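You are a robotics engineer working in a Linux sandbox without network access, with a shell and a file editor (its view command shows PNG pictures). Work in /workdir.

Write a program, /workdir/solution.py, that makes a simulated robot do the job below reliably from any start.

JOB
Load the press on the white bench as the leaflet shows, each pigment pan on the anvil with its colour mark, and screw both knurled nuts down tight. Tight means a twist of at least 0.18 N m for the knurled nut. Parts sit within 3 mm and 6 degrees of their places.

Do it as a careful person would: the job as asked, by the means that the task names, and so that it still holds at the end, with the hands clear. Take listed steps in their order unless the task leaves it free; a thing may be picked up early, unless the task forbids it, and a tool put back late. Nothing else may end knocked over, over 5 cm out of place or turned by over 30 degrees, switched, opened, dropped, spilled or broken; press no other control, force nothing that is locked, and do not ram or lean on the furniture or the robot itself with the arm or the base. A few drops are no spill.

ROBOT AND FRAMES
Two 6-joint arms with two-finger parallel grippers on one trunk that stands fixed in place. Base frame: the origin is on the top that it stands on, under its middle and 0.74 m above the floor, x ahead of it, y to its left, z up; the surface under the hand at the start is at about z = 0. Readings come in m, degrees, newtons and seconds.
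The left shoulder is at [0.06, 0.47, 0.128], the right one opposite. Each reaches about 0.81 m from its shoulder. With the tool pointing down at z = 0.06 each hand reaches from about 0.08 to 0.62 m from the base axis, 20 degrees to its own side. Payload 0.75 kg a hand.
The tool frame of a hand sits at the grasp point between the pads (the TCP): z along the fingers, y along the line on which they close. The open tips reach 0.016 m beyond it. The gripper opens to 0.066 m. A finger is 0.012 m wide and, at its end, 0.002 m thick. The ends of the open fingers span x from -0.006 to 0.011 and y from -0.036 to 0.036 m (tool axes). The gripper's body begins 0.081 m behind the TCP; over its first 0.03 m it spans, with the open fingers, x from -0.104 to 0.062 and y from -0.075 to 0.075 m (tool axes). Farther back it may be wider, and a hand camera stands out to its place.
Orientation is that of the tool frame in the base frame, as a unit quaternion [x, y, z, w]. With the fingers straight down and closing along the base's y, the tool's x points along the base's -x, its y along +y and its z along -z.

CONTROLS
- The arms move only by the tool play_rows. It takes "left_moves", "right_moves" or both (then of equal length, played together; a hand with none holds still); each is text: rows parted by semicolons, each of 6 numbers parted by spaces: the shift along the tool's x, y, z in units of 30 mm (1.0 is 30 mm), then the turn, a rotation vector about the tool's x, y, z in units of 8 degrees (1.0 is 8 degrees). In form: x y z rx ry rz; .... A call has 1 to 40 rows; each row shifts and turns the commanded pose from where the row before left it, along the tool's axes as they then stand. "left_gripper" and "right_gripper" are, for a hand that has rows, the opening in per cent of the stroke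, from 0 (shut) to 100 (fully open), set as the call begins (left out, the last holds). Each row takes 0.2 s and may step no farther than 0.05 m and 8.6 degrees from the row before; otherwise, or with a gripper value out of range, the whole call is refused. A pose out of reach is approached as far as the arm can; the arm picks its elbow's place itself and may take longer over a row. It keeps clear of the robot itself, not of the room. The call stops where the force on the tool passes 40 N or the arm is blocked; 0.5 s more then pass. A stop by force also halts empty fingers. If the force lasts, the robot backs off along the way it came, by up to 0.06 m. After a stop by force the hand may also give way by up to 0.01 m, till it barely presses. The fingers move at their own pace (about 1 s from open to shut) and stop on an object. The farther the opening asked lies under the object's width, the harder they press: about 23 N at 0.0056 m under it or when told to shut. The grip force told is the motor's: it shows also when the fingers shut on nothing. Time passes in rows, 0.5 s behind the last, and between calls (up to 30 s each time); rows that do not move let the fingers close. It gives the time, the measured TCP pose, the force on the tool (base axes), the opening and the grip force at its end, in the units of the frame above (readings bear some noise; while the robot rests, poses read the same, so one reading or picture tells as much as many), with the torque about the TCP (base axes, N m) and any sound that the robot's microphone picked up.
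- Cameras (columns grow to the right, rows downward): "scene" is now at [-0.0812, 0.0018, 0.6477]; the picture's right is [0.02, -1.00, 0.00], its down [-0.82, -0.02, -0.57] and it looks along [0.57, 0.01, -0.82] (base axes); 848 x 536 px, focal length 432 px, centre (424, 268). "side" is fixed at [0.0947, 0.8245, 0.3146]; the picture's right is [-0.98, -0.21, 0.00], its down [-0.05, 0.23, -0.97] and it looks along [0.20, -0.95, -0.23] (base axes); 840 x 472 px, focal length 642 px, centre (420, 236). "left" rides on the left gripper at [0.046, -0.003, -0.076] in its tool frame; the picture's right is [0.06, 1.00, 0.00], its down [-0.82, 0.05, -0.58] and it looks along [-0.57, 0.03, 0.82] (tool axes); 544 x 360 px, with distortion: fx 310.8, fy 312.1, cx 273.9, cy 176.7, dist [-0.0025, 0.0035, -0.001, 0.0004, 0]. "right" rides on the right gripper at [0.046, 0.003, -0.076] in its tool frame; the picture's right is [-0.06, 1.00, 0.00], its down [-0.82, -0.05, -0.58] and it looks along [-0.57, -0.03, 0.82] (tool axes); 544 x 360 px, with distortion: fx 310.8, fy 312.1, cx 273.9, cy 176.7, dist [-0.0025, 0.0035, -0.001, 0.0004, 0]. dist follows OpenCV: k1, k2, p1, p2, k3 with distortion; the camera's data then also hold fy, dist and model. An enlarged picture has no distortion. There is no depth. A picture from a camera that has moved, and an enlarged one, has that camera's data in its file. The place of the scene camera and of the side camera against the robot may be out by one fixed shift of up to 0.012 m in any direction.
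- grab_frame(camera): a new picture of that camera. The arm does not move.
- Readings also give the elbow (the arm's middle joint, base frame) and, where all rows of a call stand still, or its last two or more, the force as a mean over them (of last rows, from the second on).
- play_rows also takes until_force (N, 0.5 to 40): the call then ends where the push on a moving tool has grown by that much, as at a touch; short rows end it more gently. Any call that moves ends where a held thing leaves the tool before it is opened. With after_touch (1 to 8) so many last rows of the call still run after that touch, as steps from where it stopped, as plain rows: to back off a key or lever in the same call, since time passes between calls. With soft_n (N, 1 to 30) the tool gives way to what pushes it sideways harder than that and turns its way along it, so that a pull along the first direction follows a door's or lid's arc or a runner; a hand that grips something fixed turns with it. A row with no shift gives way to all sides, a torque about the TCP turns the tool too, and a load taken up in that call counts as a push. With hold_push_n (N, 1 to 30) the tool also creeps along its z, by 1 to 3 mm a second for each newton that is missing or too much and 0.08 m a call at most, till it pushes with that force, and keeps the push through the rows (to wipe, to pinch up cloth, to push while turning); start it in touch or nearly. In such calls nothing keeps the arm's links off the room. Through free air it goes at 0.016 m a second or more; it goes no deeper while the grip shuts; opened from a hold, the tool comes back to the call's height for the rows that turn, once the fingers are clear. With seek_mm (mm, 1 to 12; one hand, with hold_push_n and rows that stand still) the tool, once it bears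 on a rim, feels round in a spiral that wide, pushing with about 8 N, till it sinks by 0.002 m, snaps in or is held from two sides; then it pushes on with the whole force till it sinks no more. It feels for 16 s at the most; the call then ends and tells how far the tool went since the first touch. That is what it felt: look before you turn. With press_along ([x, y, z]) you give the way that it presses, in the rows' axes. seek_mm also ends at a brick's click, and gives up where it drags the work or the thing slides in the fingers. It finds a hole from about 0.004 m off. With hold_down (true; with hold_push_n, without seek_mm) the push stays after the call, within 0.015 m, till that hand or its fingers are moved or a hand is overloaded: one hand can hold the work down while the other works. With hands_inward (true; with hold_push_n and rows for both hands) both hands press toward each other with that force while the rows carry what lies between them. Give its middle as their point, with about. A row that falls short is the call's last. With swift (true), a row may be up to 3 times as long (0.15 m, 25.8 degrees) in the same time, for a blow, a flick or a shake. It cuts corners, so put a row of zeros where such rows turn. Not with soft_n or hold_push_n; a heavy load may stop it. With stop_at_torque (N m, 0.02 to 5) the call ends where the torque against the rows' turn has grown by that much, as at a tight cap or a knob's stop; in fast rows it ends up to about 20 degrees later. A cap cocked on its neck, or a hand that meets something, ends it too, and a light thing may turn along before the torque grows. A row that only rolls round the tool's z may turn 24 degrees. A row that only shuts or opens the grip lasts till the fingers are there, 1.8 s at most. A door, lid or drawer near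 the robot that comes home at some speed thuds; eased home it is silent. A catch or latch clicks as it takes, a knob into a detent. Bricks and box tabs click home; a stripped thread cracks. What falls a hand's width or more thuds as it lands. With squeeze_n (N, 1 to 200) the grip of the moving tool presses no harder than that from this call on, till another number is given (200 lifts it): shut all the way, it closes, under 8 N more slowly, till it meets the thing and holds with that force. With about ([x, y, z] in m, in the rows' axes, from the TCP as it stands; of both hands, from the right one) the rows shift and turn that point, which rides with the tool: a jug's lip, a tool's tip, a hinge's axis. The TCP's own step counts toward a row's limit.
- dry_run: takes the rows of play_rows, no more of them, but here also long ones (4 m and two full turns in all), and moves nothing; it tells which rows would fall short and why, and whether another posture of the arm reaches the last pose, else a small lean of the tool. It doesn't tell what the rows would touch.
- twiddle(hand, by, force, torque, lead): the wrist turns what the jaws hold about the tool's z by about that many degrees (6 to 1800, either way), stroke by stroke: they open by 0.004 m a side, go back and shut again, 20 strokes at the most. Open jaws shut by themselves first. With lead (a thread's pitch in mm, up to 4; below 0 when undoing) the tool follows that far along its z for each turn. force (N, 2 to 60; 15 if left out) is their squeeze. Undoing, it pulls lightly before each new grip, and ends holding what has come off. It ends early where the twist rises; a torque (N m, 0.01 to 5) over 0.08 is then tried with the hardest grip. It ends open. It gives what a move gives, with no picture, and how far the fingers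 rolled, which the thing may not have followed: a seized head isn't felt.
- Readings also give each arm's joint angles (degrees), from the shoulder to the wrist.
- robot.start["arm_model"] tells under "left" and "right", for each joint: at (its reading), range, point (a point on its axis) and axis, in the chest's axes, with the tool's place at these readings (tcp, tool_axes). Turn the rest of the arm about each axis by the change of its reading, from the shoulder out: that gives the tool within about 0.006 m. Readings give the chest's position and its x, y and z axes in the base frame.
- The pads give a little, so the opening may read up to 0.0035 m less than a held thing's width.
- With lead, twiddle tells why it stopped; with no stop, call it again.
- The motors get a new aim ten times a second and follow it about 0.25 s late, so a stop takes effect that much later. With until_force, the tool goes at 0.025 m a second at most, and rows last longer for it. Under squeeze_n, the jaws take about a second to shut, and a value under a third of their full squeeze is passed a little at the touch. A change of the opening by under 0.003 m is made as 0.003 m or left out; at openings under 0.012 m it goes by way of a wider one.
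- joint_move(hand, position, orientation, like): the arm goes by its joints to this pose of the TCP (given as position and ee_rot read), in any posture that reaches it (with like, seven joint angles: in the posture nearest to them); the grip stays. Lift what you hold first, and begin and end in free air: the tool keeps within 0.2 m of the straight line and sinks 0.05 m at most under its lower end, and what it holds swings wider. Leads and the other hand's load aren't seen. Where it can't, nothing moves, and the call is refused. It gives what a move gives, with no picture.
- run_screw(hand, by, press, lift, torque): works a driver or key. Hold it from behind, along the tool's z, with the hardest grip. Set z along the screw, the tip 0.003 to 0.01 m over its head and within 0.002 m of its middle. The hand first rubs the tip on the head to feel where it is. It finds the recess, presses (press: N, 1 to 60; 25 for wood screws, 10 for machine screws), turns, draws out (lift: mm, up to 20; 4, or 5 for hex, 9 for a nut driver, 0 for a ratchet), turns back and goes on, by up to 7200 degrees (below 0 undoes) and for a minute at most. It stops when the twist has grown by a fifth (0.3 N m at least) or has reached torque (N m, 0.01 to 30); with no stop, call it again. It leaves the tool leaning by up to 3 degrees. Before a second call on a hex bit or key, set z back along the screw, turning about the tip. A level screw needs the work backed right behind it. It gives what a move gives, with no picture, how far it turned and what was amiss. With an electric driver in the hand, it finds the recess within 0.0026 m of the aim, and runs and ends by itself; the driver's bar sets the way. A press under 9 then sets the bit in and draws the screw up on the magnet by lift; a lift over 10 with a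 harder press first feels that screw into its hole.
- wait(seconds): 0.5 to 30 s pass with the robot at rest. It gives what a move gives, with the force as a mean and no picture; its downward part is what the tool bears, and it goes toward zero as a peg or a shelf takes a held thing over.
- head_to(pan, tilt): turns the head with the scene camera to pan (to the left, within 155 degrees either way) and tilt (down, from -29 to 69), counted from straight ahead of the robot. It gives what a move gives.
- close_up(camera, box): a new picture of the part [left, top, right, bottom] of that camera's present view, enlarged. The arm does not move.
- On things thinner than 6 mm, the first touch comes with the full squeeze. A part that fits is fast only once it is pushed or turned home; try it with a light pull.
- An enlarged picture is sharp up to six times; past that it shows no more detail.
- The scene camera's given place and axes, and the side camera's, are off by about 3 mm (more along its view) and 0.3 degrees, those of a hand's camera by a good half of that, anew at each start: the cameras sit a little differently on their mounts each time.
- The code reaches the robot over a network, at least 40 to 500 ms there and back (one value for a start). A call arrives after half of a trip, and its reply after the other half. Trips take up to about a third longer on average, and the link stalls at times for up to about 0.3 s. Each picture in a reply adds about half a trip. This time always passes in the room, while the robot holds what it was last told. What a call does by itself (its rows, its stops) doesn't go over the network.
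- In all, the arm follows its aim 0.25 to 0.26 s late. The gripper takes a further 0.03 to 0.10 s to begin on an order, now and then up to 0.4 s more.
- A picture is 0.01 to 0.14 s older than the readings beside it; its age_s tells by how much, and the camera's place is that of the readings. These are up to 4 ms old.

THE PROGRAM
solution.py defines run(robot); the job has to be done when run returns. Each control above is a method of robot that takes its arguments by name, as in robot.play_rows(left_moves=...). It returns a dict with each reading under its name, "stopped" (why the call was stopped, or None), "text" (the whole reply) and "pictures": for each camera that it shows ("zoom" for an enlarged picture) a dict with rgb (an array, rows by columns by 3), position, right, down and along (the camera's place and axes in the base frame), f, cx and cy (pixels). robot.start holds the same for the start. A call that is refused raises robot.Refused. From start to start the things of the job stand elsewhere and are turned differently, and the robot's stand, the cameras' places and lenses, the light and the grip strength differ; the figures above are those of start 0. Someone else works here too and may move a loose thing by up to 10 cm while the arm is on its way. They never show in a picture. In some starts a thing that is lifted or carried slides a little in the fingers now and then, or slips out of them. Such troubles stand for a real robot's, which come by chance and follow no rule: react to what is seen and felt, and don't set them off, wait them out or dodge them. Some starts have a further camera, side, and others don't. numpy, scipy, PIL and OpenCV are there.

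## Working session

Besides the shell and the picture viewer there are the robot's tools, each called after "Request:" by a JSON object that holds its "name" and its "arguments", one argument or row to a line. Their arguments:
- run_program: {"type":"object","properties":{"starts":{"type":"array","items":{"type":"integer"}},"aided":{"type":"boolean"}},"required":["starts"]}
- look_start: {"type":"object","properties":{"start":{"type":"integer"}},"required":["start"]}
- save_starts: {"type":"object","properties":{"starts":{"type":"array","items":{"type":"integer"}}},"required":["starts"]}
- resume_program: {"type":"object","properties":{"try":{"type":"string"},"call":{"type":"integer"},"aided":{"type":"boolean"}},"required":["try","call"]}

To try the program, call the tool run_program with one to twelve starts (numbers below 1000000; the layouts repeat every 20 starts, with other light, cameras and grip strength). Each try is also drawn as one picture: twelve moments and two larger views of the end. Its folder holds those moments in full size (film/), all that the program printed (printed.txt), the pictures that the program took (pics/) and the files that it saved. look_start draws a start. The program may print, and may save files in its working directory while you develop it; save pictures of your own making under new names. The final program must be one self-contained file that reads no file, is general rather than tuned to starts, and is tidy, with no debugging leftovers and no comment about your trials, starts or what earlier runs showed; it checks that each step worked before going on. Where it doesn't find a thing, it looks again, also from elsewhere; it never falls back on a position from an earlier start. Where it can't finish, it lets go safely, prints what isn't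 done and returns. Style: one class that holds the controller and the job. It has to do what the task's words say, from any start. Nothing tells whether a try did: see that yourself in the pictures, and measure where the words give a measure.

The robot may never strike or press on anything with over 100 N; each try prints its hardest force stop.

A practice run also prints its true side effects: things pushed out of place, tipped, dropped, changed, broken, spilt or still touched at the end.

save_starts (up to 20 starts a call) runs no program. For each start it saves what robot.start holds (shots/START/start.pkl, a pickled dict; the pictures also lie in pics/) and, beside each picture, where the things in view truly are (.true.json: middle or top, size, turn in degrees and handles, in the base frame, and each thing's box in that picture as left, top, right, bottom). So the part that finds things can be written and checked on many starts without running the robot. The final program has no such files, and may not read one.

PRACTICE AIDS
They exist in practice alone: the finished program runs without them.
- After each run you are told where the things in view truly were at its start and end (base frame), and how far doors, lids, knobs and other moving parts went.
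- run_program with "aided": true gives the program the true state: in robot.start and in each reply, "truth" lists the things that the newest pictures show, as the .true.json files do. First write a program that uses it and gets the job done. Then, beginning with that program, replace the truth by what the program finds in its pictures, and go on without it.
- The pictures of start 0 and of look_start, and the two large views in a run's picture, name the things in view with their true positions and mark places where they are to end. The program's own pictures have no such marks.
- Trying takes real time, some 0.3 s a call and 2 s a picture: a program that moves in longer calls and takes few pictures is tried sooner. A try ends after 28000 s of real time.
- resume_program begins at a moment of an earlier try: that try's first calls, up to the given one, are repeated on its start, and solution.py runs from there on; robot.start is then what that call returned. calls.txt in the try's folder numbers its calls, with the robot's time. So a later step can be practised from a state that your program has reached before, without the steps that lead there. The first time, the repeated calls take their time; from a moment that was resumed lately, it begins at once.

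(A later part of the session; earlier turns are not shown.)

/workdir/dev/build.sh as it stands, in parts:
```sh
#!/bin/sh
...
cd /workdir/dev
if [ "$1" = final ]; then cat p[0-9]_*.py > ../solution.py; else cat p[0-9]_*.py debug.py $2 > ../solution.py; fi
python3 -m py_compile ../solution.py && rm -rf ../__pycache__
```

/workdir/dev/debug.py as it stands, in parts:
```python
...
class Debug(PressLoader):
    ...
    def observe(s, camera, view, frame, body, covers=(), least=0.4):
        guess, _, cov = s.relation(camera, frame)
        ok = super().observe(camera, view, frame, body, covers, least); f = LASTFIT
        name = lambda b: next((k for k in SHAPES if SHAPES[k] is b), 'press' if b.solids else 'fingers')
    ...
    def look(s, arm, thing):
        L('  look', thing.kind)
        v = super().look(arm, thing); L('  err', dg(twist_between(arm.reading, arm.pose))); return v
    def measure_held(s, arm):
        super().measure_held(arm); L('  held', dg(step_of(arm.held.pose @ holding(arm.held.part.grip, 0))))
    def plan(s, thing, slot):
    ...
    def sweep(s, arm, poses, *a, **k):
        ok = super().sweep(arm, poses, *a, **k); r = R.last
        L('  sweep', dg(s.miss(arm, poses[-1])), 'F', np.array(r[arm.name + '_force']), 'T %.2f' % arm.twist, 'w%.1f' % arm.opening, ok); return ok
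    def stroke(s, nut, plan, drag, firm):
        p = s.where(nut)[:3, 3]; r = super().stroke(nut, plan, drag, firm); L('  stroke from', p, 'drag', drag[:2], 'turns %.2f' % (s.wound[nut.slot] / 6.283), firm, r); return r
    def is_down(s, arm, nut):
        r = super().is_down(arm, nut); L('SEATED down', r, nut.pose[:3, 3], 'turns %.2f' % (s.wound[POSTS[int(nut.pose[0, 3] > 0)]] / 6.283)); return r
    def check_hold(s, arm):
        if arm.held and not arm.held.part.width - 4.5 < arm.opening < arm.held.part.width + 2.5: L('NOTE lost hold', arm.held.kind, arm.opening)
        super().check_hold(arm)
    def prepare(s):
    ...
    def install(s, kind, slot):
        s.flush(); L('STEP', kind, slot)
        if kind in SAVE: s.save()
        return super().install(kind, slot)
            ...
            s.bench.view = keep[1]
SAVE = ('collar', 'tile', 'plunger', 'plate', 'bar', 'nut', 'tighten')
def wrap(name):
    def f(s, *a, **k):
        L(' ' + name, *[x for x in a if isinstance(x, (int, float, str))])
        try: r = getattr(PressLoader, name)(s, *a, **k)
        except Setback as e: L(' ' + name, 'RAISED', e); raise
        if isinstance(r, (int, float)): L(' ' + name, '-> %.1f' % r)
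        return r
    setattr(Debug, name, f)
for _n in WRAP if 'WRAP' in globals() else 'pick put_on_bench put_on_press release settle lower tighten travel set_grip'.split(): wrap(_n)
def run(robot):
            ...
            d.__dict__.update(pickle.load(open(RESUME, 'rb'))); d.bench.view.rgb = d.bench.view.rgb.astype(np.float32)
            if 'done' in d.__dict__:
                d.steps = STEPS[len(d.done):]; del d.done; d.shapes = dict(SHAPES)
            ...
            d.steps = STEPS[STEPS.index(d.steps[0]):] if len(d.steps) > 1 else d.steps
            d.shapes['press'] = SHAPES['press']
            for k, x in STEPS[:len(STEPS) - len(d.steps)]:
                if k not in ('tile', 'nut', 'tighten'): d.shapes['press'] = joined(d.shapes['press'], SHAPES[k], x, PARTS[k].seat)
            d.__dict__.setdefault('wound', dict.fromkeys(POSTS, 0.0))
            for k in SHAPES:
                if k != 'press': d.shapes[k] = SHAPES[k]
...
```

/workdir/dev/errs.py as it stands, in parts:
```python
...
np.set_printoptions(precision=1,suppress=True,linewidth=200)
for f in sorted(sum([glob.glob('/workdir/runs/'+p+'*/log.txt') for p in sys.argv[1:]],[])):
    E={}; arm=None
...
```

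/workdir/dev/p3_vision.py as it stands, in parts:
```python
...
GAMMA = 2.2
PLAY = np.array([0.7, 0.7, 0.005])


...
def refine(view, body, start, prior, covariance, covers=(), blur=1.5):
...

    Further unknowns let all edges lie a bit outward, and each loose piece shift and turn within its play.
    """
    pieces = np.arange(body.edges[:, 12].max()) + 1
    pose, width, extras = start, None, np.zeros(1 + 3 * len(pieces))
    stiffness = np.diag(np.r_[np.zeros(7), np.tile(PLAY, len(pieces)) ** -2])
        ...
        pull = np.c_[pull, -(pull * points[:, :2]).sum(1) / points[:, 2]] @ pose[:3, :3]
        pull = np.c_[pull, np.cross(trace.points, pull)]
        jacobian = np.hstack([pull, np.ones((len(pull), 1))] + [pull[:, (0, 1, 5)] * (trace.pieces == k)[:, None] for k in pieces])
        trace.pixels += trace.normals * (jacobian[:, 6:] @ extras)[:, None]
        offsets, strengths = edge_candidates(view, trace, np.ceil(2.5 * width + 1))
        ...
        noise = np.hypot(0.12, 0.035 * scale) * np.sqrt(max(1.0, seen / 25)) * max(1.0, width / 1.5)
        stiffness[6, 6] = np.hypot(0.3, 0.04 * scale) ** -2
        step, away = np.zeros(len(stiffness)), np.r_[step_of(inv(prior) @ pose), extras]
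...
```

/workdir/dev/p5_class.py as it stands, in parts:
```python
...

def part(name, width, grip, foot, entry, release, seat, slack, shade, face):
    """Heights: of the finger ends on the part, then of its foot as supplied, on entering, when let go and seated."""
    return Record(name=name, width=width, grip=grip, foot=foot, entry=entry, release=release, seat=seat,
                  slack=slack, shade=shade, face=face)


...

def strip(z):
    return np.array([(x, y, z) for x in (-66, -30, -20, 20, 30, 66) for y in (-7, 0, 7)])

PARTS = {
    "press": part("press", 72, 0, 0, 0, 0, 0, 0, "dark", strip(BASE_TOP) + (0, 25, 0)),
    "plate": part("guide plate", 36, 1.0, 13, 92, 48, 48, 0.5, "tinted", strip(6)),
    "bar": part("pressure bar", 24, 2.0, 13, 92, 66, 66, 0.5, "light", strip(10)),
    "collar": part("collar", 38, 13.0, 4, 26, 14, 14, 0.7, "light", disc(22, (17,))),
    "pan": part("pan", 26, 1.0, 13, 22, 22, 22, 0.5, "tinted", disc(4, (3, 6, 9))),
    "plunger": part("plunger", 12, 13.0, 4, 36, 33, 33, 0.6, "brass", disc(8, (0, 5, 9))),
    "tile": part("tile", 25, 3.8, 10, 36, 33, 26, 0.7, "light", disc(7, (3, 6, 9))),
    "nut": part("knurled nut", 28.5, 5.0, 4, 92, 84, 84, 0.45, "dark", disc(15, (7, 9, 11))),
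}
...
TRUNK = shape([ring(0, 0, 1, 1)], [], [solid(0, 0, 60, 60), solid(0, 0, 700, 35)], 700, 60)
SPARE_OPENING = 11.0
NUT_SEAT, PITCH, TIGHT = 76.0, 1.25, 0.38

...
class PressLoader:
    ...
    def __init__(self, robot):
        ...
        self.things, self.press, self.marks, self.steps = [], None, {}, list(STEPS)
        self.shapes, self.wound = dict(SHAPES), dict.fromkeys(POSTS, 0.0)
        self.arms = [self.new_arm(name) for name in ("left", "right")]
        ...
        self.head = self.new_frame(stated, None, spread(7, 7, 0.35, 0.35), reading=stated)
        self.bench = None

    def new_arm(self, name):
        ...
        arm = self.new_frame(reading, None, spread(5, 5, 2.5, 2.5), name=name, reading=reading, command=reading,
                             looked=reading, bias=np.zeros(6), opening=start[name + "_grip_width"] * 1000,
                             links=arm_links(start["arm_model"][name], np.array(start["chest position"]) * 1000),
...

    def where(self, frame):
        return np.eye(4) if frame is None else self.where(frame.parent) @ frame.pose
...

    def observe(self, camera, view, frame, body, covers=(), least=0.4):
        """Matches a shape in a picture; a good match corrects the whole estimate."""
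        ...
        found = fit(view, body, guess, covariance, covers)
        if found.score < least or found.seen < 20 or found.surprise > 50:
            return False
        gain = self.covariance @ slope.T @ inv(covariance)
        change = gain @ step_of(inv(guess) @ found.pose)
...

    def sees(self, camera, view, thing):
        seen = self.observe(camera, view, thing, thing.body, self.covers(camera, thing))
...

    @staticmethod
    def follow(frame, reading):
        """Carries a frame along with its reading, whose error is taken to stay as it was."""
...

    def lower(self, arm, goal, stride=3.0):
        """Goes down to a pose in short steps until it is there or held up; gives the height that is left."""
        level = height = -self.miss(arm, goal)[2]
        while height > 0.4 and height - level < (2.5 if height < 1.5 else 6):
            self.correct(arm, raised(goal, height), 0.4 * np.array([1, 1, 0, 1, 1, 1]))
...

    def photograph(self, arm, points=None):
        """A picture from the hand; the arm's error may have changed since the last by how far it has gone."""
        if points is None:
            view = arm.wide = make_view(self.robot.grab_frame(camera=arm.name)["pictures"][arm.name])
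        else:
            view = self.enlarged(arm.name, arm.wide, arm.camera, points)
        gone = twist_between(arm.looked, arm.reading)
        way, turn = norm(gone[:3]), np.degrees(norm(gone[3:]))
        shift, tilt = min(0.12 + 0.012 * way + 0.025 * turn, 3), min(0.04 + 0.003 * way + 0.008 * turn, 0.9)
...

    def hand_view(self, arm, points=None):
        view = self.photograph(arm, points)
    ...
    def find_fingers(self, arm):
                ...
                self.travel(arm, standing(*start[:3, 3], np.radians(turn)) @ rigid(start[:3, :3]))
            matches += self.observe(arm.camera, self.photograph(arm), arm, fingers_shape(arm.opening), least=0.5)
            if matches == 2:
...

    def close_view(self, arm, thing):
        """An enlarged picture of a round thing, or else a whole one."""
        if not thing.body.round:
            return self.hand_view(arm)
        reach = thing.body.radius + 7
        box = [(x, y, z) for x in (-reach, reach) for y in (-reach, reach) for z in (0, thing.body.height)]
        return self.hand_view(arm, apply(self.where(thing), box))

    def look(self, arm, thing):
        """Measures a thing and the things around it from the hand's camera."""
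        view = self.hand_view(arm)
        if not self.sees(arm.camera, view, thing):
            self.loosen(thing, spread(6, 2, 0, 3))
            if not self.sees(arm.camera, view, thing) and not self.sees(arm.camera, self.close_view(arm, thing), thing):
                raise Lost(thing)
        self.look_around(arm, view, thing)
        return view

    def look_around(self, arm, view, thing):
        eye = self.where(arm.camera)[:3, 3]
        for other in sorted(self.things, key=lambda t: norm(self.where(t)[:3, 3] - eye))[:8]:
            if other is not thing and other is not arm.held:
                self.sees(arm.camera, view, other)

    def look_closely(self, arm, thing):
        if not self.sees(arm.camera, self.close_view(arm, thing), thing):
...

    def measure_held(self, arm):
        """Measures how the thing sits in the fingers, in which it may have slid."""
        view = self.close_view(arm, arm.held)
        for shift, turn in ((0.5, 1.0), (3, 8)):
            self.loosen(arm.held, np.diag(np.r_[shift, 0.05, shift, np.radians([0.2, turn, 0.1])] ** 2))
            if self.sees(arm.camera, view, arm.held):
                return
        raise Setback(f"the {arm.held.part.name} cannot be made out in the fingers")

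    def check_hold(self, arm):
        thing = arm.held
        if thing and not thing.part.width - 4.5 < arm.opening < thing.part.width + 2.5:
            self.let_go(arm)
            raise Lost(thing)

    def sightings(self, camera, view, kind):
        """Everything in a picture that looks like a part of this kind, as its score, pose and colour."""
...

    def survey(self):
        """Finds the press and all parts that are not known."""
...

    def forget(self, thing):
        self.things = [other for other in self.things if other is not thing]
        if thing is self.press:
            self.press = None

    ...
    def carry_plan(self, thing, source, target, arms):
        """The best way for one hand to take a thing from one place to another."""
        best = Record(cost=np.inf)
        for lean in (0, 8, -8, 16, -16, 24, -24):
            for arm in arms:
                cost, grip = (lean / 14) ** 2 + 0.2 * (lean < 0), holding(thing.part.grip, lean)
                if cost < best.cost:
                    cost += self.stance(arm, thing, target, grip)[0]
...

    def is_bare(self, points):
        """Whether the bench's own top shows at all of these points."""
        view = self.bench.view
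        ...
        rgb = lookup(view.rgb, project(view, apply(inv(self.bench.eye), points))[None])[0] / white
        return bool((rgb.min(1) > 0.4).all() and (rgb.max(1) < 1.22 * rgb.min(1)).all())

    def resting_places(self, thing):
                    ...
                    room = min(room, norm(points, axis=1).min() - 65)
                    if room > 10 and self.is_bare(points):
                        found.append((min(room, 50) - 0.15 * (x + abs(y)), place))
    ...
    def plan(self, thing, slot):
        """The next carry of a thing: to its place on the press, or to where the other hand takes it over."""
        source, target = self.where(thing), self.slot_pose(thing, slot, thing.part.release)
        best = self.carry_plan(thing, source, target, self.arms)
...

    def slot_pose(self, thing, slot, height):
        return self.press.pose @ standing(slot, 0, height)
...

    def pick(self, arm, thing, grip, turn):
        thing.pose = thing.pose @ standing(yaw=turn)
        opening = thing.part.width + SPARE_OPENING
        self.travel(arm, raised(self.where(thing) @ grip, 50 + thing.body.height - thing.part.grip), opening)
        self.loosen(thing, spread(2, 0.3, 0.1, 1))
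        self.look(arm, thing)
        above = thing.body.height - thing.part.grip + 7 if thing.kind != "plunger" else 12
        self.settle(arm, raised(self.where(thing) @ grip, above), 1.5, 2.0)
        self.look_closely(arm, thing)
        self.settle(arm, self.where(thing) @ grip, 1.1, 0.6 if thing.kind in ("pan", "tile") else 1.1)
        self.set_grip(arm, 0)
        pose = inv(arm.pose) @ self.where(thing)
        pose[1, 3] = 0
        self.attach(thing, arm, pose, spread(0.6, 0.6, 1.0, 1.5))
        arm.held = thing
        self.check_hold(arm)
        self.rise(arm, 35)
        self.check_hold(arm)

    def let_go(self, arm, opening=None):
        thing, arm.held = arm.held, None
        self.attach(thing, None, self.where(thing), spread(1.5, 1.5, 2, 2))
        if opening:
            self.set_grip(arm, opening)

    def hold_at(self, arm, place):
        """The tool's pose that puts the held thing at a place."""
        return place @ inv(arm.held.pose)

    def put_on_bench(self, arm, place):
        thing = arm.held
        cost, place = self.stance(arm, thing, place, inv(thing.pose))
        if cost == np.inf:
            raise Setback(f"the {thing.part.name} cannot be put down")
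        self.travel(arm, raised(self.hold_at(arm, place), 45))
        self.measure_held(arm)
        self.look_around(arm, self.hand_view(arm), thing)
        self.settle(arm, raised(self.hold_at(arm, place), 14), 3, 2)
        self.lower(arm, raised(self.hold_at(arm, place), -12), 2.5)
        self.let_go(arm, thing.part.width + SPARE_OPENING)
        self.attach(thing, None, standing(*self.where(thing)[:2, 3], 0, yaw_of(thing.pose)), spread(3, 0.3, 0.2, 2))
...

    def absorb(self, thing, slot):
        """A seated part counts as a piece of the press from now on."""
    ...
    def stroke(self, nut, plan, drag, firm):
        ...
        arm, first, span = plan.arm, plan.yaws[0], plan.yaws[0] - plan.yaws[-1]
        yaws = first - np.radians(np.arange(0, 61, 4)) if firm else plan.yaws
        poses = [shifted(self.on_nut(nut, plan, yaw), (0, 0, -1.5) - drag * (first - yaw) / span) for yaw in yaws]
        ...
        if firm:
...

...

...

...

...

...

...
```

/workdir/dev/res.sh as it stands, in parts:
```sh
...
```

```bash
cd /workdir/dev; cat > /tmp/e.py <<'E'
import sys; sys.path.insert(0,'/workdir/dev')
from ed import Ed
with Ed('p3_vision.py') as e:
    e.rep('PLAY = np.array([0.7, 0.7, 0.005])\n','PLAY = np.array([0.9, 0.9, 0.005, 0.12])\n')
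    e.rep('Further unknowns let all edges lie a bit outward, and each loose piece shift and turn within its play.',
          'Further unknowns let all edges lie a bit outward, and each loose piece shift, turn and swell by its play.')
    e.rep('np.zeros(1 + 3 * len(pieces))','np.zeros(1 + len(PLAY) * len(pieces))')
    e.rep('''        pull = np.c_[pull, np.cross(trace.points, pull)]
        jacobian = np.hstack([pull, np.ones((len(pull), 1))] + [pull[:, (0, 1, 5)] * (trace.pieces == k)[:, None] for k in pieces])
''','''        pull = np.c_[pull, np.cross(trace.points, pull), np.full(len(pull), scale)]
        jacobian = np.hstack([pull] + [pull[:, (0, 1, 5, 6)] * (trace.pieces == k)[:, None] for k in pieces])
''')
    e.rep('np.hypot(0.3, 0.04 * scale) ** -2','np.hypot(0.3 / scale, 0.04) ** -2')
with Ed('p5_class.py') as e:
    e.rep('''SPARE_OPENING = 11.0
''','''SPARE_OPENING, TRAY_FLOOR = 11.0, 4.0
OFFSETS = ((0, 0), (0, 0), (0, 1), (0, -1), (1, 0), (-1, 0))
# What a match must have: score and visible edges at least, surprise at most.
EXPECTED, INCIDENTAL = (0.42, 20, 55), (0.6, 50, 16)
''')
    e.rep('''        self.bench = None
''','''        self.bench, self.heading, self.surveys, self.insertions = None, None, 0, 0
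''')
    e.rep('looked=reading, bias','anchors=[], bias')
    e.rep('''    def where(self, frame):''','''    def equate(self, frame, source):
        """Gives a frame the pose and the very same error as another one."""
        frame.pose, frame.reading = source.pose, source.reading
        self.covariance[frame.cells] = self.covariance[source.cells]
        self.covariance[:, frame.cells] = self.covariance[:, source.cells]

    def recall(self, arm):
        """An arm's error goes with its posture, so it is much as it was for the nearest earlier picture."""
        def apart(anchor):
            gone = twist_between(anchor.reading, reading)
            return 0.012 * norm(gone[:3]) + 0.025 * np.degrees(norm(gone[3:]))

        reading, anchor = arm.reading, None
        if arm.anchors:
            anchor = min(arm.anchors, key=apart)
            self.equate(arm, anchor)
            self.follow(arm, reading)
            shift = min(0.15 + apart(anchor), 3)
            self.loosen(arm, spread(shift, 0.7 * shift, 0.29 * shift, 0.2 * shift))
        if anchor is None or apart(anchor) > 0.4:
            anchor = self.new_frame(arm.pose, None, 0)
            arm.anchors.append(anchor)
        self.equate(anchor, arm)

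    def where(self, frame):''')
    e.rep('covers=(), least=0.4):','covers=(), demands=EXPECTED):')
    e.rep('found.score < least or found.seen < 20 or found.surprise > 50','found.score < demands[0] or found.seen < demands[1] or found.surprise > demands[2]')
    e.between('    def sees(','    @staticmethod\n    def follow','''    def sees(self, camera, view, thing, demands=EXPECTED):
        return self.observe(camera, view, thing, thing.body, self.covers(camera, thing), demands)

''')
    e.between('    def photograph(','    def hand_view(','''    def photograph(self, arm, points=None):
        self.recall(arm)
        if points is not None:
            return self.enlarged(arm.name, arm.wide, arm.camera, points)
        arm.wide = make_view(self.robot.grab_frame(camera=arm.name)["pictures"][arm.name])
        return arm.wide

''')
    e.rep('fingers_shape(arm.opening), least=0.5)','fingers_shape(arm.opening), (), (0.5, 50, 50))')
    e.between('    def close_view(','    def look_closely(','''    def close_view(self, arm, thing):
        """An enlarged picture of a round thing, or else a whole one."""
        if not thing.body.round:
            return self.hand_view(arm)
        return self.hand_view(arm, apply(self.where(thing), corners(thing.body.radius + 7, 0, thing.body.height)))

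    def look(self, arm, thing):
        """Measures a thing and the things around it from the hand's camera."""
        view = self.hand_view(arm)
        if not self.sees(arm.camera, view, thing):
            self.loosen(thing, spread(6, 2, 0, 3))
            self.loosen(arm, spread(1.5, 1.5, 0.7, 0.7))
            if not self.sees(arm.camera, view, thing) and not self.sees(arm.camera, self.close_view(arm, thing), thing):
                raise Lost(thing)
        self.look_around(arm, view, thing)

    def look_around(self, arm, view, thing):
        eye = self.where(arm.camera)[:3, 3]
        for other in sorted(self.things, key=lambda t: norm(self.where(t)[:3, 3] - eye))[:8]:
            if other is not thing and other.parent is None:
                self.sees(arm.camera, view, other, INCIDENTAL)

''')
    e.between('    def measure_held(','    def sightings(','''    def measure_held(self, arm):
        """Measures how the thing sits in the fingers, in which it may have slid; tells whether that worked."""
        view = self.close_view(arm, arm.held)
        for shift, turn in ((0.5, 1.0), (3, 8)):
            self.loosen(arm.held, np.diag(np.r_[shift, 0.05, shift, np.radians([0.2, turn, 0.1])] ** 2))
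            if self.sees(arm.camera, view, arm.held):
                return True
        return False

    def check_hold(self, arm):
        thing = arm.held
        if thing and arm.opening < 0.3 * thing.part.width:
            self.let_go(arm)
            raise Lost(thing)

''')
    e.between('    def survey(','    def forget(','''    def survey(self, needed):
        """Finds the press and all parts that are not known; a part of the needed kind must be among them."""
        self.surveys += 1
        for pictures in self.viewpoints():
            for kind in filter(self.lacking, PARTS):
                found = [each for camera, view in pictures for each in self.sightings(camera, view, kind)]
                for each in sorted(found, key=lambda s: -s.score):
                    if self.lacking(kind) and not self.is_taken(kind, each.pose):
                        self.adopt(kind, each)
            if not any(self.lacking(kind) for kind in PARTS):
                return
        for kind in filter(self.lacking, ("press", needed)):
            if kind == "pan" or all(thing.kind != kind for thing in self.things):
                raise Setback(f"a {PARTS[kind].name} is not to be found")

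    def lacking(self, kind):
        wanted = 1 if kind == "press" else sum(step[0] == kind for step in self.steps)
        return kind in PARTS and wanted > sum(thing.kind == kind for thing in self.things)

    def new_thing(self, kind, pose, parent, covariance):
        return self.new_frame(pose, parent, covariance, kind=kind, body=self.shapes[kind], part=PARTS[kind], levels=())

    def adopt(self, kind, sighting):
        thing = self.new_thing(kind, sighting.pose, None, spread(10, 0.2, 0.1, 3))
        thing.hue = hue_of(sighting.colour)
        self.things.append(thing)
        self.sees(sighting.camera, sighting.view, thing)
        if kind == "press":
            self.adopt_press(thing, sighting)
            return
        self.loosen(thing, spread(0.5, 1.2, 0.4, 0))
        if self.surveys > 1:
            around = ring(0, 0, thing.part.width / 2 + 12, 12)[(2, 3, 8, 9), :3]
            on_bench = self.bareness(apply(thing.pose, around)) > 0.6
            thing.levels = (0.0,) if on_bench else (TRAY_FLOOR, thing.part.foot)
            ray = thing.pose[:3, 3] - self.where(sighting.camera)[:3, 3]
            ray = np.r_[ray / ray[2], 0, 0, 0]
            thing.pose = moved(thing.pose, ray * (np.mean(thing.levels) - thing.pose[2, 3]))
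            self.loosen(thing, np.outer(ray, ray) * (np.ptp(thing.levels) / 2 + 1) ** 2 + spread(0, 0, 2, 0))

    def adopt_press(self, press, sighting):
        """Reads the colour marks at first sight; later the press is known not to have turned round."""
        self.press, view = press, sighting.view
        if self.heading is None:
            white = np.percentile(view.rgb.reshape(-1, 3), 85, axis=0)
            pose = inv(self.where(sighting.camera)) @ press.pose
            for x in ANVILS:
                points = [(x + dx, MARK_Y + dy, BASE_TOP) for dx in range(-10, 11, 4) for dy in (-2, 0, 2)]
                self.marks[x] = hue_of(colour_at(view, pose, points)[0] / white)
        elif abs(wrapped(yaw_of(press.pose) - self.heading)) > np.pi / 2:
            press.pose = press.pose @ standing(yaw=np.pi)
        self.heading = yaw_of(press.pose)

''')
    e.rep('''    def is_bare(self, points):
        """Whether the bench's own top shows at all of these points."""''','''    def bareness(self, points):
        """The share of these points at which the bench's own top shows."""''')
    e.rep('return bool((rgb.min(1) > 0.4).all() and (rgb.max(1) < 1.22 * rgb.min(1)).all())','return np.mean((rgb.min(1) > 0.4) & (rgb.max(1) < 1.22 * rgb.min(1)))')
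    e.rep('self.is_bare(points):','self.bareness(points) == 1:')
    e.rep('''                cost, grip = (lean / 14) ** 2 + 0.2 * (lean < 0), holding(thing.part.grip, lean)
''','''                cost, grip = (lean / 14) ** 2 + 0.2 * (lean < 0), holding(height, lean)
''')
    e.rep('''        best = Record(cost=np.inf)
        for lean in (0, 8''','''        best = Record(cost=np.inf)
        height = thing.part.grip + (thing.kind == "pan" and thing.parent is not None)
        for lean in (0, 8''')
    e.between('    def pick(','    def absorb(','''    def pick(self, arm, thing, grip, turn):
        thing.pose = thing.pose @ standing(yaw=turn)
        opening = thing.part.width + SPARE_OPENING
        self.travel(arm, raised(self.where(thing) @ grip, 50 + thing.body.height - thing.part.grip), opening)
        self.loosen(thing, spread(2, 0.3, 0.1, 1))
        self.look(arm, thing)
        above = thing.body.height - thing.part.grip + 7 if thing.kind != "plunger" else 12
        self.settle(arm, raised(self.where(thing) @ grip, above), 1.5, 2.0)
        self.look_closely(arm, thing)
        if thing.levels and tilt_of(thing.pose) < 6:
            level = min(thing.levels, key=lambda z: abs(z - thing.pose[2, 3]))
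            self.attach(thing, None, standing(*thing.pose[:2, 3], level, yaw_of(thing.pose)), spread(2, 0.6, 0.3, 1))
            self.look_closely(arm, thing)
        if thing.parent is None:
            thing.origin, thing.levels = standing(*thing.pose[:3, 3], yaw_of(thing.pose)), ()
        self.settle(arm, self.where(thing) @ grip, 1.1, 0.6 if thing.kind in ("pan", "tile") else 1.1)
        self.set_grip(arm, 0)
        if not thing.part.width - 4.5 < arm.opening < thing.part.width + 2.5:
            self.set_grip(arm, max(opening, arm.opening + 6))
            raise Lost(thing)
        pose = inv(arm.pose) @ self.where(thing)
        pose[1, 3] = 0
        self.attach(thing, arm, pose, spread(0.6, 0.6, 1.0, 1.5))
        arm.held, thing.tries = thing, 0
        self.rise(arm, 35)
        self.check_hold(arm)

    def let_go(self, arm):
        thing, arm.held = arm.held, None
        self.attach(thing, None, self.where(thing), spread(1.5, 1.5, 2, 2))
        self.set_grip(arm, thing.part.width + SPARE_OPENING)

    def hold_at(self, arm, place):
        """The tool's pose that puts the held thing at a place."""
        return place @ inv(arm.held.pose)

    def put_down(self, arm, place):
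        thing = arm.held
        _, place = self.stance(arm, thing, place, inv(thing.pose))
        self.travel(arm, raised(self.hold_at(arm, place), 45))
        self.measure_held(arm)
        self.look_around(arm, self.hand_view(arm), thing)
        self.settle(arm, raised(self.hold_at(arm, place), 12), 2, 2)
        self.lower(arm, raised(self.hold_at(arm, place), -10), 2.5)
        self.let_go(arm)
        self.attach(thing, None, standing(*thing.pose[:2, 3], place[2, 3], yaw_of(thing.pose)), spread(3, 0.4, 0.2, 2))
        self.rise(arm, 45)
        self.look(arm, thing)

    def sight(self, arm, slot, place):
        """Measures the press on the way to a slot, from where the held thing leaves it in view."""
        thing = arm.held
        aside = thing.part.width / 2 + 12
        if not thing.body.round:
            stops = [(0, 55, POST_TOP + 24), (0, aside, POST_TOP + 7), (0, -aside, POST_TOP + 7)]
        elif thing.kind == "nut":
            stops = [(*inv(place)[:2, 3], POST_TOP + 30), (17, 0, POST_TOP + 10)]
        else:
            stops = [(0, 0, POST_TOP + 26), (0, 0, thing.part.entry + 32)]
        for stop in stops:
            goal = self.hold_at(arm, self.press.pose @ place @ standing(*stop))
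            if stop is stops[0]:
                self.travel(arm, goal)
                self.measure_held(arm)
            else:
                self.settle(arm, self.comfortable(arm, goal), 3, 2.5)
            self.look(arm, self.press)
        if thing.kind == "nut":
            post = apply(self.press.pose @ place, corners(22, 60, POST_TOP))
            self.sees(arm.camera, self.hand_view(arm, post), self.press)

    def insert(self, arm, slot, place):
        """Lowers the held thing into its slot; each new try aims a little differently."""
        thing = arm.held
        along, across = OFFSETS[self.insertions % len(OFFSETS)]
        self.insertions, thing.tries = self.insertions + 1, thing.tries + 1
        place = place @ standing(along, across, 0, 0 if thing.body.round else -0.009 * across)

        def goal(height):
            return self.hold_at(arm, self.press.pose @ raised(place, height))

        entry, yaw = thing.part.entry, 2.0 if thing.body.round else 0.25
        self.settle(arm, goal(entry + 4), 1.0, 1.2, 2 * yaw)
        if not self.measure_held(arm):
            raise Setback(f"the {thing.part.name} cannot be made out in the fingers")
        if thing.body.round:
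            self.look(arm, self.press)
        self.settle(arm, goal(entry + 2.5), thing.part.slack, 1.2, yaw)
        if not thing.body.round:
            before, left = thing.pose, self.lower(arm, goal(entry - 4.5), 2.5)
            if left > 2.5 or not self.measure_held(arm) or tilt_of(inv(before) @ thing.pose) > 1.5:
                raise Setback(f"the {thing.part.name} has not found both posts")
            self.lower(arm, goal(thing.part.release), 3.5, 11)
        elif self.lower(arm, goal(thing.part.release), 2.5) > 3.2:
            raise Setback(f"the {thing.part.name} does not go down")

    def is_seated(self, arm, thing, slot):
        """Looks at a part that has left the fingers over its slot."""
        seat = standing(slot, 0, thing.part.seat, yaw_of(inv(self.press.pose) @ self.where(thing)))
        self.loosen(self.press, spread(0.5, 0.01, 0.01, 0.3))
        for shift, tilt in ((1.5, 3), (4, 6)):
            self.attach(thing, self.press, seat, spread(shift, shift, tilt, 1))
            self.rise(arm, 25)
            self.look(arm, self.press)
            if self.sees(arm.camera, self.close_view(arm, thing), thing):
                offset = thing.pose[:3, 3] - seat[:3, 3]
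                return (norm(offset[:2]) < thing.part.leeway and abs(offset[2]) < 4.5
                        and tilt_of(thing.pose) < (12 if thing.kind == "tile" else 5))
        raise Lost(thing)

''')
    e.rep('def lower(self, arm, goal, stride=3.0):','def lower(self, arm, goal, stride, push=6.0):')
    e.rep('(2.5 if height < 1.5 else 6):','(2.5 if height < 1.5 else push):')
    e.rep('seat, slack, shade, face):','seat, slack, leeway, shade, face):')
    e.rep('slack=slack, shade','slack=slack, leeway=leeway, shade')
    e.rep('72, 0, 0, 0, 0, 0, 0, "dark"','72, 0, 0, 0, 0, 0, 0, 0, "dark"')
    for a,b in (('48, 0.5, "tinted"','48, 0.5, 3.0, "tinted"'),('66, 0.5, "light"','66, 0.5, 3.0, "light"'),('14, 0.7, "light"','14, 0.7, 3.0, "light"'),('22, 0.5, "tinted"','22, 0.5, 2.1, "tinted"'),('33, 0.6, "brass"','33, 0.6, 2.9, "brass"'),('26, 0.7, "light"','26, 0.7, 3.8, "light"'),('84, 0.45, "dark"','84, 0.45, 2.5, "dark"')): e.rep(a,b)
    e.rep('''def strip(z):''','''def corners(half, low, high):
    return [(x, y, z) for x in (-half, half) for y in (-half, half) for z in (low, high)]


def strip(z):''')
    e.rep('np.arange(0, 61, 4)','np.arange(0, 61, 3)')
    e.rep('''            raise Setback("the fingers miss the nut")''','''            self.set_grip(arm, nut.part.width + SPARE_OPENING)
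            raise Setback("the fingers miss the nut")''')
    e.rep('''        return self.sees(arm.camera, self.close_view(arm, nut), nut) and nut.pose[2, 3] < NUT_SEAT + 4
''','''        if not self.sees(arm.camera, self.close_view(arm, nut), nut):
            return False
        self.wound[nut.slot] = 2 * np.pi * (nut.part.seat - nut.pose[2, 3]) / PITCH
        return nut.pose[2, 3] < NUT_SEAT + 3.5
''')
    e.rep('''        return nut.pose[2, 3] < NUT_SEAT + 3.5
''','''        return False
''')
    e.rep('''        self.wound[nut.slot] = 2 * np.pi * (nut''','''        if nut.pose[2, 3] < NUT_SEAT + 3.5:
            self.wound[nut.slot] = np.inf
            return True
        self.wound[nut.slot] = 2 * np.pi * (nut''')
    s=e.s if hasattr(e,'s') else None
E
cat ed.py; python3 /tmp/e.py; grep -n "def advance" p5_class.py
```

```text
class Ed:
    def __init__(s,f): s.f=f; s.s=open(f).read()
    def rep(s,a,b):
        assert a in s.s, a
        s.s=s.s.replace(a,b); return s
    def between(s,a,b,new):
        i=s.s.index(a); j=s.s.index(b,i+1) if b else len(s.s); s.s=s.s[:i]+new+s.s[j:]; return s
    def __enter__(s): return s
    def __exit__(s,t,*a):
        if t is None: open(s.f,'w').write(s.s)
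830:    def advance(self, kind, slot):
```

```bash
cd /workdir/dev; cat > /tmp/e.py <<'E'
import sys; sys.path.insert(0,'/workdir/dev')
from ed import Ed
with Ed('p5_class.py') as e:
    e.rep('self.shapes, self.wound = dict(SHAPES), dict.fromkeys(POSTS, 0.0)','self.shapes, self.nut_heights = dict(SHAPES), dict.fromkeys(POSTS, PARTS["nut"].seat)')
    e.rep('self.wound[nut.slot] += went','self.nut_heights[nut.slot] -= PITCH * went / (2 * np.pi)')
    e.rep('return max(NUT_SEAT, PARTS["nut"].seat - PITCH * self.wound[slot] / (2 * np.pi))','return max(NUT_SEAT, self.nut_heights[slot])')
    e.between('        if nut.pose[2, 3] < NUT_SEAT + 3.5:','    # ------------------------------------------------------------ the leaflet','''        down = nut.pose[2, 3] < NUT_SEAT + 3.5
        self.nut_heights[nut.slot] = NUT_SEAT if down else nut.pose[2, 3]
        return down

''')
    e.between('    def advance(',None,'''    def place(self, arm, slot):
        """Brings the held part to its slot; tells whether it is then seen in its seat."""
        thing = arm.held
        cost, pose = self.stance(arm, thing, self.slot_pose(slot, thing.part.release), inv(thing.pose))
        if cost == np.inf or thing.tries >= 4:
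            self.put_down(arm, thing.origin)
            return False
        place = standing(slot, 0, 0, yaw_of(inv(self.press.pose) @ pose))
        try:
            self.sight(arm, place)
            self.insert(arm, place)
            self.let_go(arm)
        except Lost as loss:
            if loss.thing is not thing or norm((inv(self.press.pose) @ thing.pose)[:2, 3] - (slot, 0)) > 10:
                raise
        if not self.is_seated(arm, thing, slot):
            return False
        self.absorb(thing, slot)
        return True

    def advance(self, kind, slot):
        """Takes a part to its place, or as far as one hand can; tells whether the step is done."""
        if self.lacking("press") or self.lacking(kind):
            self.survey(kind)
        if kind == "tighten":
            return self.tighten(slot)
        arm = next((arm for arm in self.arms if arm.held), None)
        if arm is None:
            thing = self.choose(kind)
            plan = self.plan(thing, slot)
            arm = plan.arm
            self.park_others(arm)
            self.pick(arm, thing, plan.grip, plan.turn)
            if plan.rest is not None:
                self.put_down(arm, plan.rest)
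                return False
        return self.place(arm, slot)

    def retreat(self, setback):
        """Lifts the hands clear, and allows for what they may have shifted."""
        for arm in self.arms:
            if not arm.parked:
                self.correct(arm, raised(arm.pose, 0), 0)
                self.rise(arm, 30)
        if isinstance(setback, Lost):
            self.forget(setback.thing)
        elif self.press:
            self.loosen(self.press, spread(2, 0.02, 0.02, 1))

    def install(self, kind, slot):
        self.insertions, reason = 0, "it did not come right"
        for _ in range(9):
            try:
                if self.advance(kind, slot):
                    return
            except Setback as setback:
                reason = str(setback)
                self.retreat(setback)
        raise Setback(reason)

    def prepare(self):
        for arm in self.arms:
            self.park(arm)
            self.find_fingers(arm)

    def withdraw(self):
        """Puts back what is still held and takes the hands away."""
        for arm in self.arms:
            for _ in range(3):
                try:
                    if arm.held:
                        self.put_down(arm, arm.held.origin)
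                    self.park(arm)
                except Setback as setback:
                    self.retreat(setback)

    def work(self):
        try:
            self.prepare()
            while self.steps:
                self.install(*self.steps[0])
                self.steps.pop(0)
            print("The press is loaded and both nuts are tight.")
        except Setback as setback:
            left = [PARTS[kind].name if kind in PARTS else "tightening" for kind, _ in self.steps]
            print(f"Not finished ({setback}). Still to do:", ", ".join(left))
        self.withdraw()
''')
    e.rep('''                self.correct(arm, raised(arm.pose, 0), 0)
''','')
    e.rep('def sight(self, arm, slot, place)','def sight(self, arm, place)')
    e.rep('def insert(self, arm, slot, place)','def insert(self, arm, place)')
    e.rep('def slot_pose(self, thing, slot, height)','def slot_pose(self, slot, height)')
    e.rep('self.slot_pose(thing, slot, thing','self.slot_pose(slot, thing')
    e.rep('''        if thing is self.press:
            self.press = None''','''        if thing is self.press:
            self.press, self.heading = None, yaw_of(thing.pose)''')
    e.rep('''            press.pose = press.pose @ standing(yaw=np.pi)
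        self.heading = yaw_of(press.pose)
''','''            press.pose = press.pose @ standing(yaw=np.pi)
''')
with Ed('debug.py') as e:
    e.rep('covers=(), least=0.4):','covers=(), demands=EXPECTED):'); e.rep('covers, least)','covers, demands)')
    e.rep('v = super().look(arm, thing); L(\'  err\', dg(twist_between(arm.reading, arm.pose))); return v','super().look(arm, thing); L(\'  err\', dg(twist_between(arm.reading, arm.pose)))')
    e.rep("super().measure_held(arm); L('  held', dg(step_of(arm.held.pose @ holding(arm.held.part.grip, 0))))","r = super().measure_held(arm); L('  held' if r else 'NOTE held unseen', dg(step_of(arm.held.pose @ holding(arm.held.part.grip, 0)))); return r")
    e.rep("'turns %.2f' % (s.wound[nut.slot] / 6.283)","'z %.1f' % s.nut_heights[nut.slot]")
    e.between("    def is_down(","    def prepare(","""    def is_down(s, arm, nut):
        z = s.nut_heights[nut.slot]; r = super().is_down(arm, nut); L('SEATED down', r, nut.pose[:3, 3], 'counted %.1f' % z, 'T %.2f' % s.peak); return r
    def retreat(s, setback):
        L('SETBACK', setback); super().retreat(setback)
""")
    e.rep("r = R.last\n","r = R.last; s.peak = arm.twist\n")
    e.between("    def is_seated(","    def install(","""    def is_seated(s, arm, thing, slot):
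        r = super().is_seated(arm, thing, slot); L('SEATED', thing.kind, r, thing.pose[:3, 3] - (slot, 0, thing.part.seat), 'tilt %.1f' % tilt_of(thing.pose)); return r
    def survey(s, kind):
        L('SURVEY'); old = list(s.things)
        try: super().survey(kind)
        finally: L('found' if not old else 'NOTE found', [(t.kind, s.where(t)[:3, 3].round().astype(int).tolist(), t.levels) for t in s.things if not any(t is o for o in old)])
""")
    e.rep("'pick put_on_bench put_on_press release settle lower tighten travel set_grip'","'pick put_down sight insert settle lower tighten travel set_grip'")
    e.rep("""        try: r = getattr(PressLoader, name)(s, *a, **k)
        except Setback as e: L(' ' + name, 'RAISED', e); raise
""","""        r = getattr(PressLoader, name)(s, *a, **k)
""")
    e.between("            if 'done' in d.__dict__:","            d.shapes['press'] = SHAPES","")
    e.rep("            d.__dict__.setdefault('wound', dict.fromkeys(POSTS, 0.0))\n","")
    e.rep("if kind in SAVE: s.save()","if s.bench: s.save()")
    e.rep("SAVE = ('collar', 'tile', 'plunger', 'plate', 'bar', 'nut', 'tighten')\n","")
E
python3 /tmp/e.py; cat > sm.py <<'E'
import sys,re
# compact summary of a log: sm.py rundir [from to regex]
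def tidy(l): return re.sub(r' +',' ',l).replace('[ ','[').replace(' ]',']')
if len(sys.argv)>2 and sys.argv[2].isdigit():
    L=open(sys.argv[1]+'/log.txt').read().splitlines()
    a,b=int(sys.argv[2]),int(sys.argv[3]); pat=sys.argv[4] if len(sys.argv)>4 else '.'
    for l in L:
        if a<=int(l.split('/')[0])<=b and re.search(pat,l): print(tidy(l)[:170])
else:
  for run in sys.argv[1:]:
    print('==',run); o=''
    for l in map(tidy,open(run+'/log.txt').read().splitlines()):
        w=l.split(); n=w[0].split('/')[0]
        if w[1]=='STEP': o+='\n'*(w[2:4] in (['collar','-48.0'],['tile','-48.0'],['plunger','-48.0'],['plate','0.0'],['nut','-86.0'],['nut','86.0']))+' | %s %s'%(n,w[2])
        elif w[1]=='PLAN' and w[2]=='strokes': o+=' %s%s/%s'%(w[3][0],w[7],w[9])
        elif w[1]=='PLAN': o+=' %s%s'%(w[4][0],w[8])+(' REST' if w[10]!='None' else '')
        elif w[1]=='SEATED': o+=' '+('' if w[3]=='True' else 'NOT ')+' '.join(w[4:]).replace('tilt ','t')
        elif re.search(r'SETBACK|!!|NOTE|END',l): o+='\n    '+l[:150]+'\n   '
    print(re.sub(r'\n +\n','\n',o))
E
./build.sh debug
```

```text
(no output)
```

Request:
{"name": "run_program", "arguments": {
  "starts": [0,6]
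}}

```text
start 0: the program ran to its end; ended at 1526 s after 695 calls; force stops 0; side effects: none; picture: runs/025_start0/film.png
truly, at the start (base frame, m): three pan press middle [0.297, -0.035, 0.046], turned 151.0 degrees; pan of loose green pigment middle [0.248, 0.177, 0.015], turned -97.0 degrees; die collar middle [0.345, 0.31, 0.015], turned -97.0 degrees; pressing tile middle [0.424, 0.3, 0.014], turned -97.0 degrees; brass plunger middle [0.27, -0.265, 0.021], turned -89.0 degrees; pan of loose purple pigment middle [0.265, 0.32, 0.015], turned -97.0 degrees; die collar middle [0.336, 0.238, 0.015], turned -97.0 degrees; pressing tile middle [0.415, 0.229, 0.014], turned -97.0 degrees; brass plunger middle [0.272, -0.325, 0.021], turned -89.0 degrees; pan of loose orange pigment middle [0.257, 0.248, 0.015], turned -97.0 degrees; die collar middle [0.327, 0.167, 0.015], turned -97.0 degrees; pressing tile middle [0.407, 0.157, 0.014], turned -97.0 degrees; brass plunger middle [0.273, -0.385, 0.021], turned -89.0 degrees; guide plate middle [0.389, -0.322, 0.022], turned -89.0 degrees; pressure bar middle [0.457, -0.321, 0.018], turned -89.0 degrees; knurled nut middle [0.324, -0.284, 0.012], turned -89.0 degrees
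truly, at the end (base frame, m): three pan press middle [0.297, -0.031, 0.046], turned 149.0 degrees; pan of loose green pigment middle [0.339, -0.056, 0.024], turned -96.0 degrees; die collar middle [0.257, -0.006, 0.025], turned -98.0 degrees; pressing tile middle [0.257, -0.005, 0.029], turned -97.0 degrees; brass plunger middle [0.339, -0.056, 0.049], turned -135.0 degrees; pan of loose purple pigment middle [0.297, -0.031, 0.024], turned -114.0 degrees; die collar middle [0.298, -0.031, 0.025], turned -99.0 degrees; pressing tile middle [0.298, -0.032, 0.029], turned -112.0 degrees; brass plunger middle [0.298, -0.031, 0.049], turned -149.0 degrees; pan of loose orange pigment middle [0.257, -0.006, 0.024], turned -84.0 degrees; die collar middle [0.339, -0.056, 0.025], turned -77.0 degrees; pressing tile middle [0.339, -0.057, 0.029], turned -111.0 degrees; brass plunger middle [0.256, -0.006, 0.049], turned 47.0 degrees; guide plate middle [0.297, -0.031, 0.057], turned -31.0 degrees; pressure bar middle [0.298, -0.032, 0.071], turned -31.0 degrees; knurled nut middle [0.371, -0.075, 0.083], turned -112.0 degrees
The press is loaded and both nuts are tight.

start 6: the program ran to its end; ended at 416 s after 205 calls; force stops 0; side effects: none; picture: runs/025_start6/film.png
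truly, at the start (base frame, m): three pan press middle [0.24, -0.006, 0.046], turned -162.0 degrees; pan of loose green pigment middle [0.263, 0.164, 0.015], turned -82.0 degrees; die collar middle [0.323, 0.318, 0.015], turned -82.0 degrees; pressing tile middle [0.402, 0.329, 0.014], turned -82.0 degrees; brass plunger middle [0.265, -0.248, 0.021], turned -94.0 degrees; pan of loose purple pigment middle [0.243, 0.307, 0.015], turned -82.0 degrees; die collar middle [0.333, 0.246, 0.015], turned -82.0 degrees; pressing tile middle [0.412, 0.258, 0.014], turned -82.0 degrees; brass plunger middle [0.261, -0.308, 0.021], turned -94.0 degrees; pan of loose orange pigment middle [0.253, 0.235, 0.015], turned -82.0 degrees; die collar middle [0.343, 0.175, 0.015], turned -82.0 degrees; pressing tile middle [0.422, 0.186, 0.014], turned -82.0 degrees; brass plunger middle [0.257, -0.367, 0.021], turned -94.0 degrees; guide plate middle [0.378, -0.315, 0.022], turned -94.0 degrees; pressure bar middle [0.445, -0.319, 0.018], turned -94.0 degrees; knurled nut middle [0.316, -0.271, 0.012], turned -94.0 degrees
truly, at the end (base frame, m): three pan press middle [0.24, -0.006, 0.046], turned -162.0 degrees; pan of loose green pigment middle [0.268, 0.163, 0.015], turned -104.0 degrees; die collar middle [0.323, 0.318, 0.015], turned -82.0 degrees; pressing tile middle [0.402, 0.329, 0.014], turned -82.0 degrees; brass plunger middle [0.265, -0.248, 0.021], turned -94.0 degrees; pan of loose purple pigment middle [0.244, 0.307, 0.015], turned -82.0 degrees; die collar middle [0.333, 0.247, 0.015], turned -82.0 degrees; pressing tile middle [0.412, 0.258, 0.014], turned -82.0 degrees; brass plunger middle [0.261, -0.308, 0.021], turned -94.0 degrees; pan of loose orange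 pigment middle [0.254, 0.235, 0.015], turned -82.0 degrees; die collar middle [0.343, 0.175, 0.015], turned -82.0 degrees; pressing tile middle [0.422, 0.186, 0.014], turned -82.0 degrees; brass plunger middle [0.257, -0.367, 0.021], turned -94.0 degrees; guide plate middle [0.378, -0.315, 0.022], turned -94.0 degrees; pressure bar middle [0.445, -0.319, 0.018], turned -94.0 degrees; knurled nut middle [0.316, -0.271, 0.012], turned -94.0 degrees
Not finished (the pan does not go down). Still to do: pan, pan, pan, collar, collar, collar, tile, tile, tile, plunger, plunger, plunger, guide plate, pressure bar, knurled nut, tightening, knurled nut, tightening, tightening
```

```bash
cd /workdir; python3 dev/sm.py runs/025*
```

```text
== runs/025_start0
 | 8 pan l16 [-0. 0.1 -0.4] t0.2 | 39 pan l8 [-0.2 0.3 -0.1] t0.3 | 61 pan l0 [-0.8 0.5 0.1] t0.4
 | 85 collar l16
    96/192 !! play_rows stopped in row 1 (left hand): the held thing left the tool; the commanded pose is now the measured one {}
    97/194 SETBACK the collar is not in sight
    104/202 NOTE found [('collar', [327, 170, 4], (4.0, 4))]
    l16 [-0.2 0.7 -0.6] t0.2 | 132 collar l8 [0.5 1. -0.5] t0.4 | 163 collar l0 [0.1 0.2 -0.6] t0.4
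 | 194 tile l16 [0.5 0. 1.] t0.2 | 219 tile l8 [0.2 -0.1 1.5] t5.6 | 245 tile l0 [0.6 -0.3 1.3] t0.3
 | 271 plunger r0 [-0.4 -0.8 0.2] t0.4 | 297 plunger r0 [-0.9 -0.6 0.6] t0.5 | 322 plunger r0
    331/616 !! play_rows stopped in row 7 (right hand): the held thing left the tool; the commanded pose is now the measured one {}
    332/618 SETBACK the plunger is not in sight
    339/625 NOTE found [('plunger', [269, -385, 4], (4.0, 4))]
    r0 [0.2 -1.5 0.4] t0.3
 | 366 plate r0 [-0.1 0.6 0.5] t0.3 | 408 bar r0
    433/792 SETBACK the pressure bar has not found both posts
    [-0.7 0.4 -0.3] t0.2
 | 465 nut r0 [0.2 2. 1.4] t1.8 | 492 tighten r0/280 [-86.1 -0.2 75.8] counted 76.2 T 0.42
 | 566 nut r0 [-0.1 1.1 1.4] t1.1 | 599 tighten r0/280
    666/1469 !! play_rows stopped in row 17 (right hand): the held thing left the tool; the commanded pose is now the measured one {}
    [86. -0.1 76.5] counted 75.9 T 0.45 | 677 tighten r0/280 [-86.1 -0.2 76.4] counted 76.0 T 0.39
    695/1526 END
   
== runs/025_start6
 | 14 pan l0
    42/109 SETBACK the left hand is held up
    54/130 SETBACK the left hand is held up
    67/154 SETBACK the left hand is held up
    81/180 SETBACK the left hand is held up
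    l0
    126/265 SETBACK the pan does not go down
    146/303 SETBACK the pan does not go down
    167/343 SETBACK the pan does not go down
    188/383 SETBACK the pan does not go down
    205/416 END
   
```

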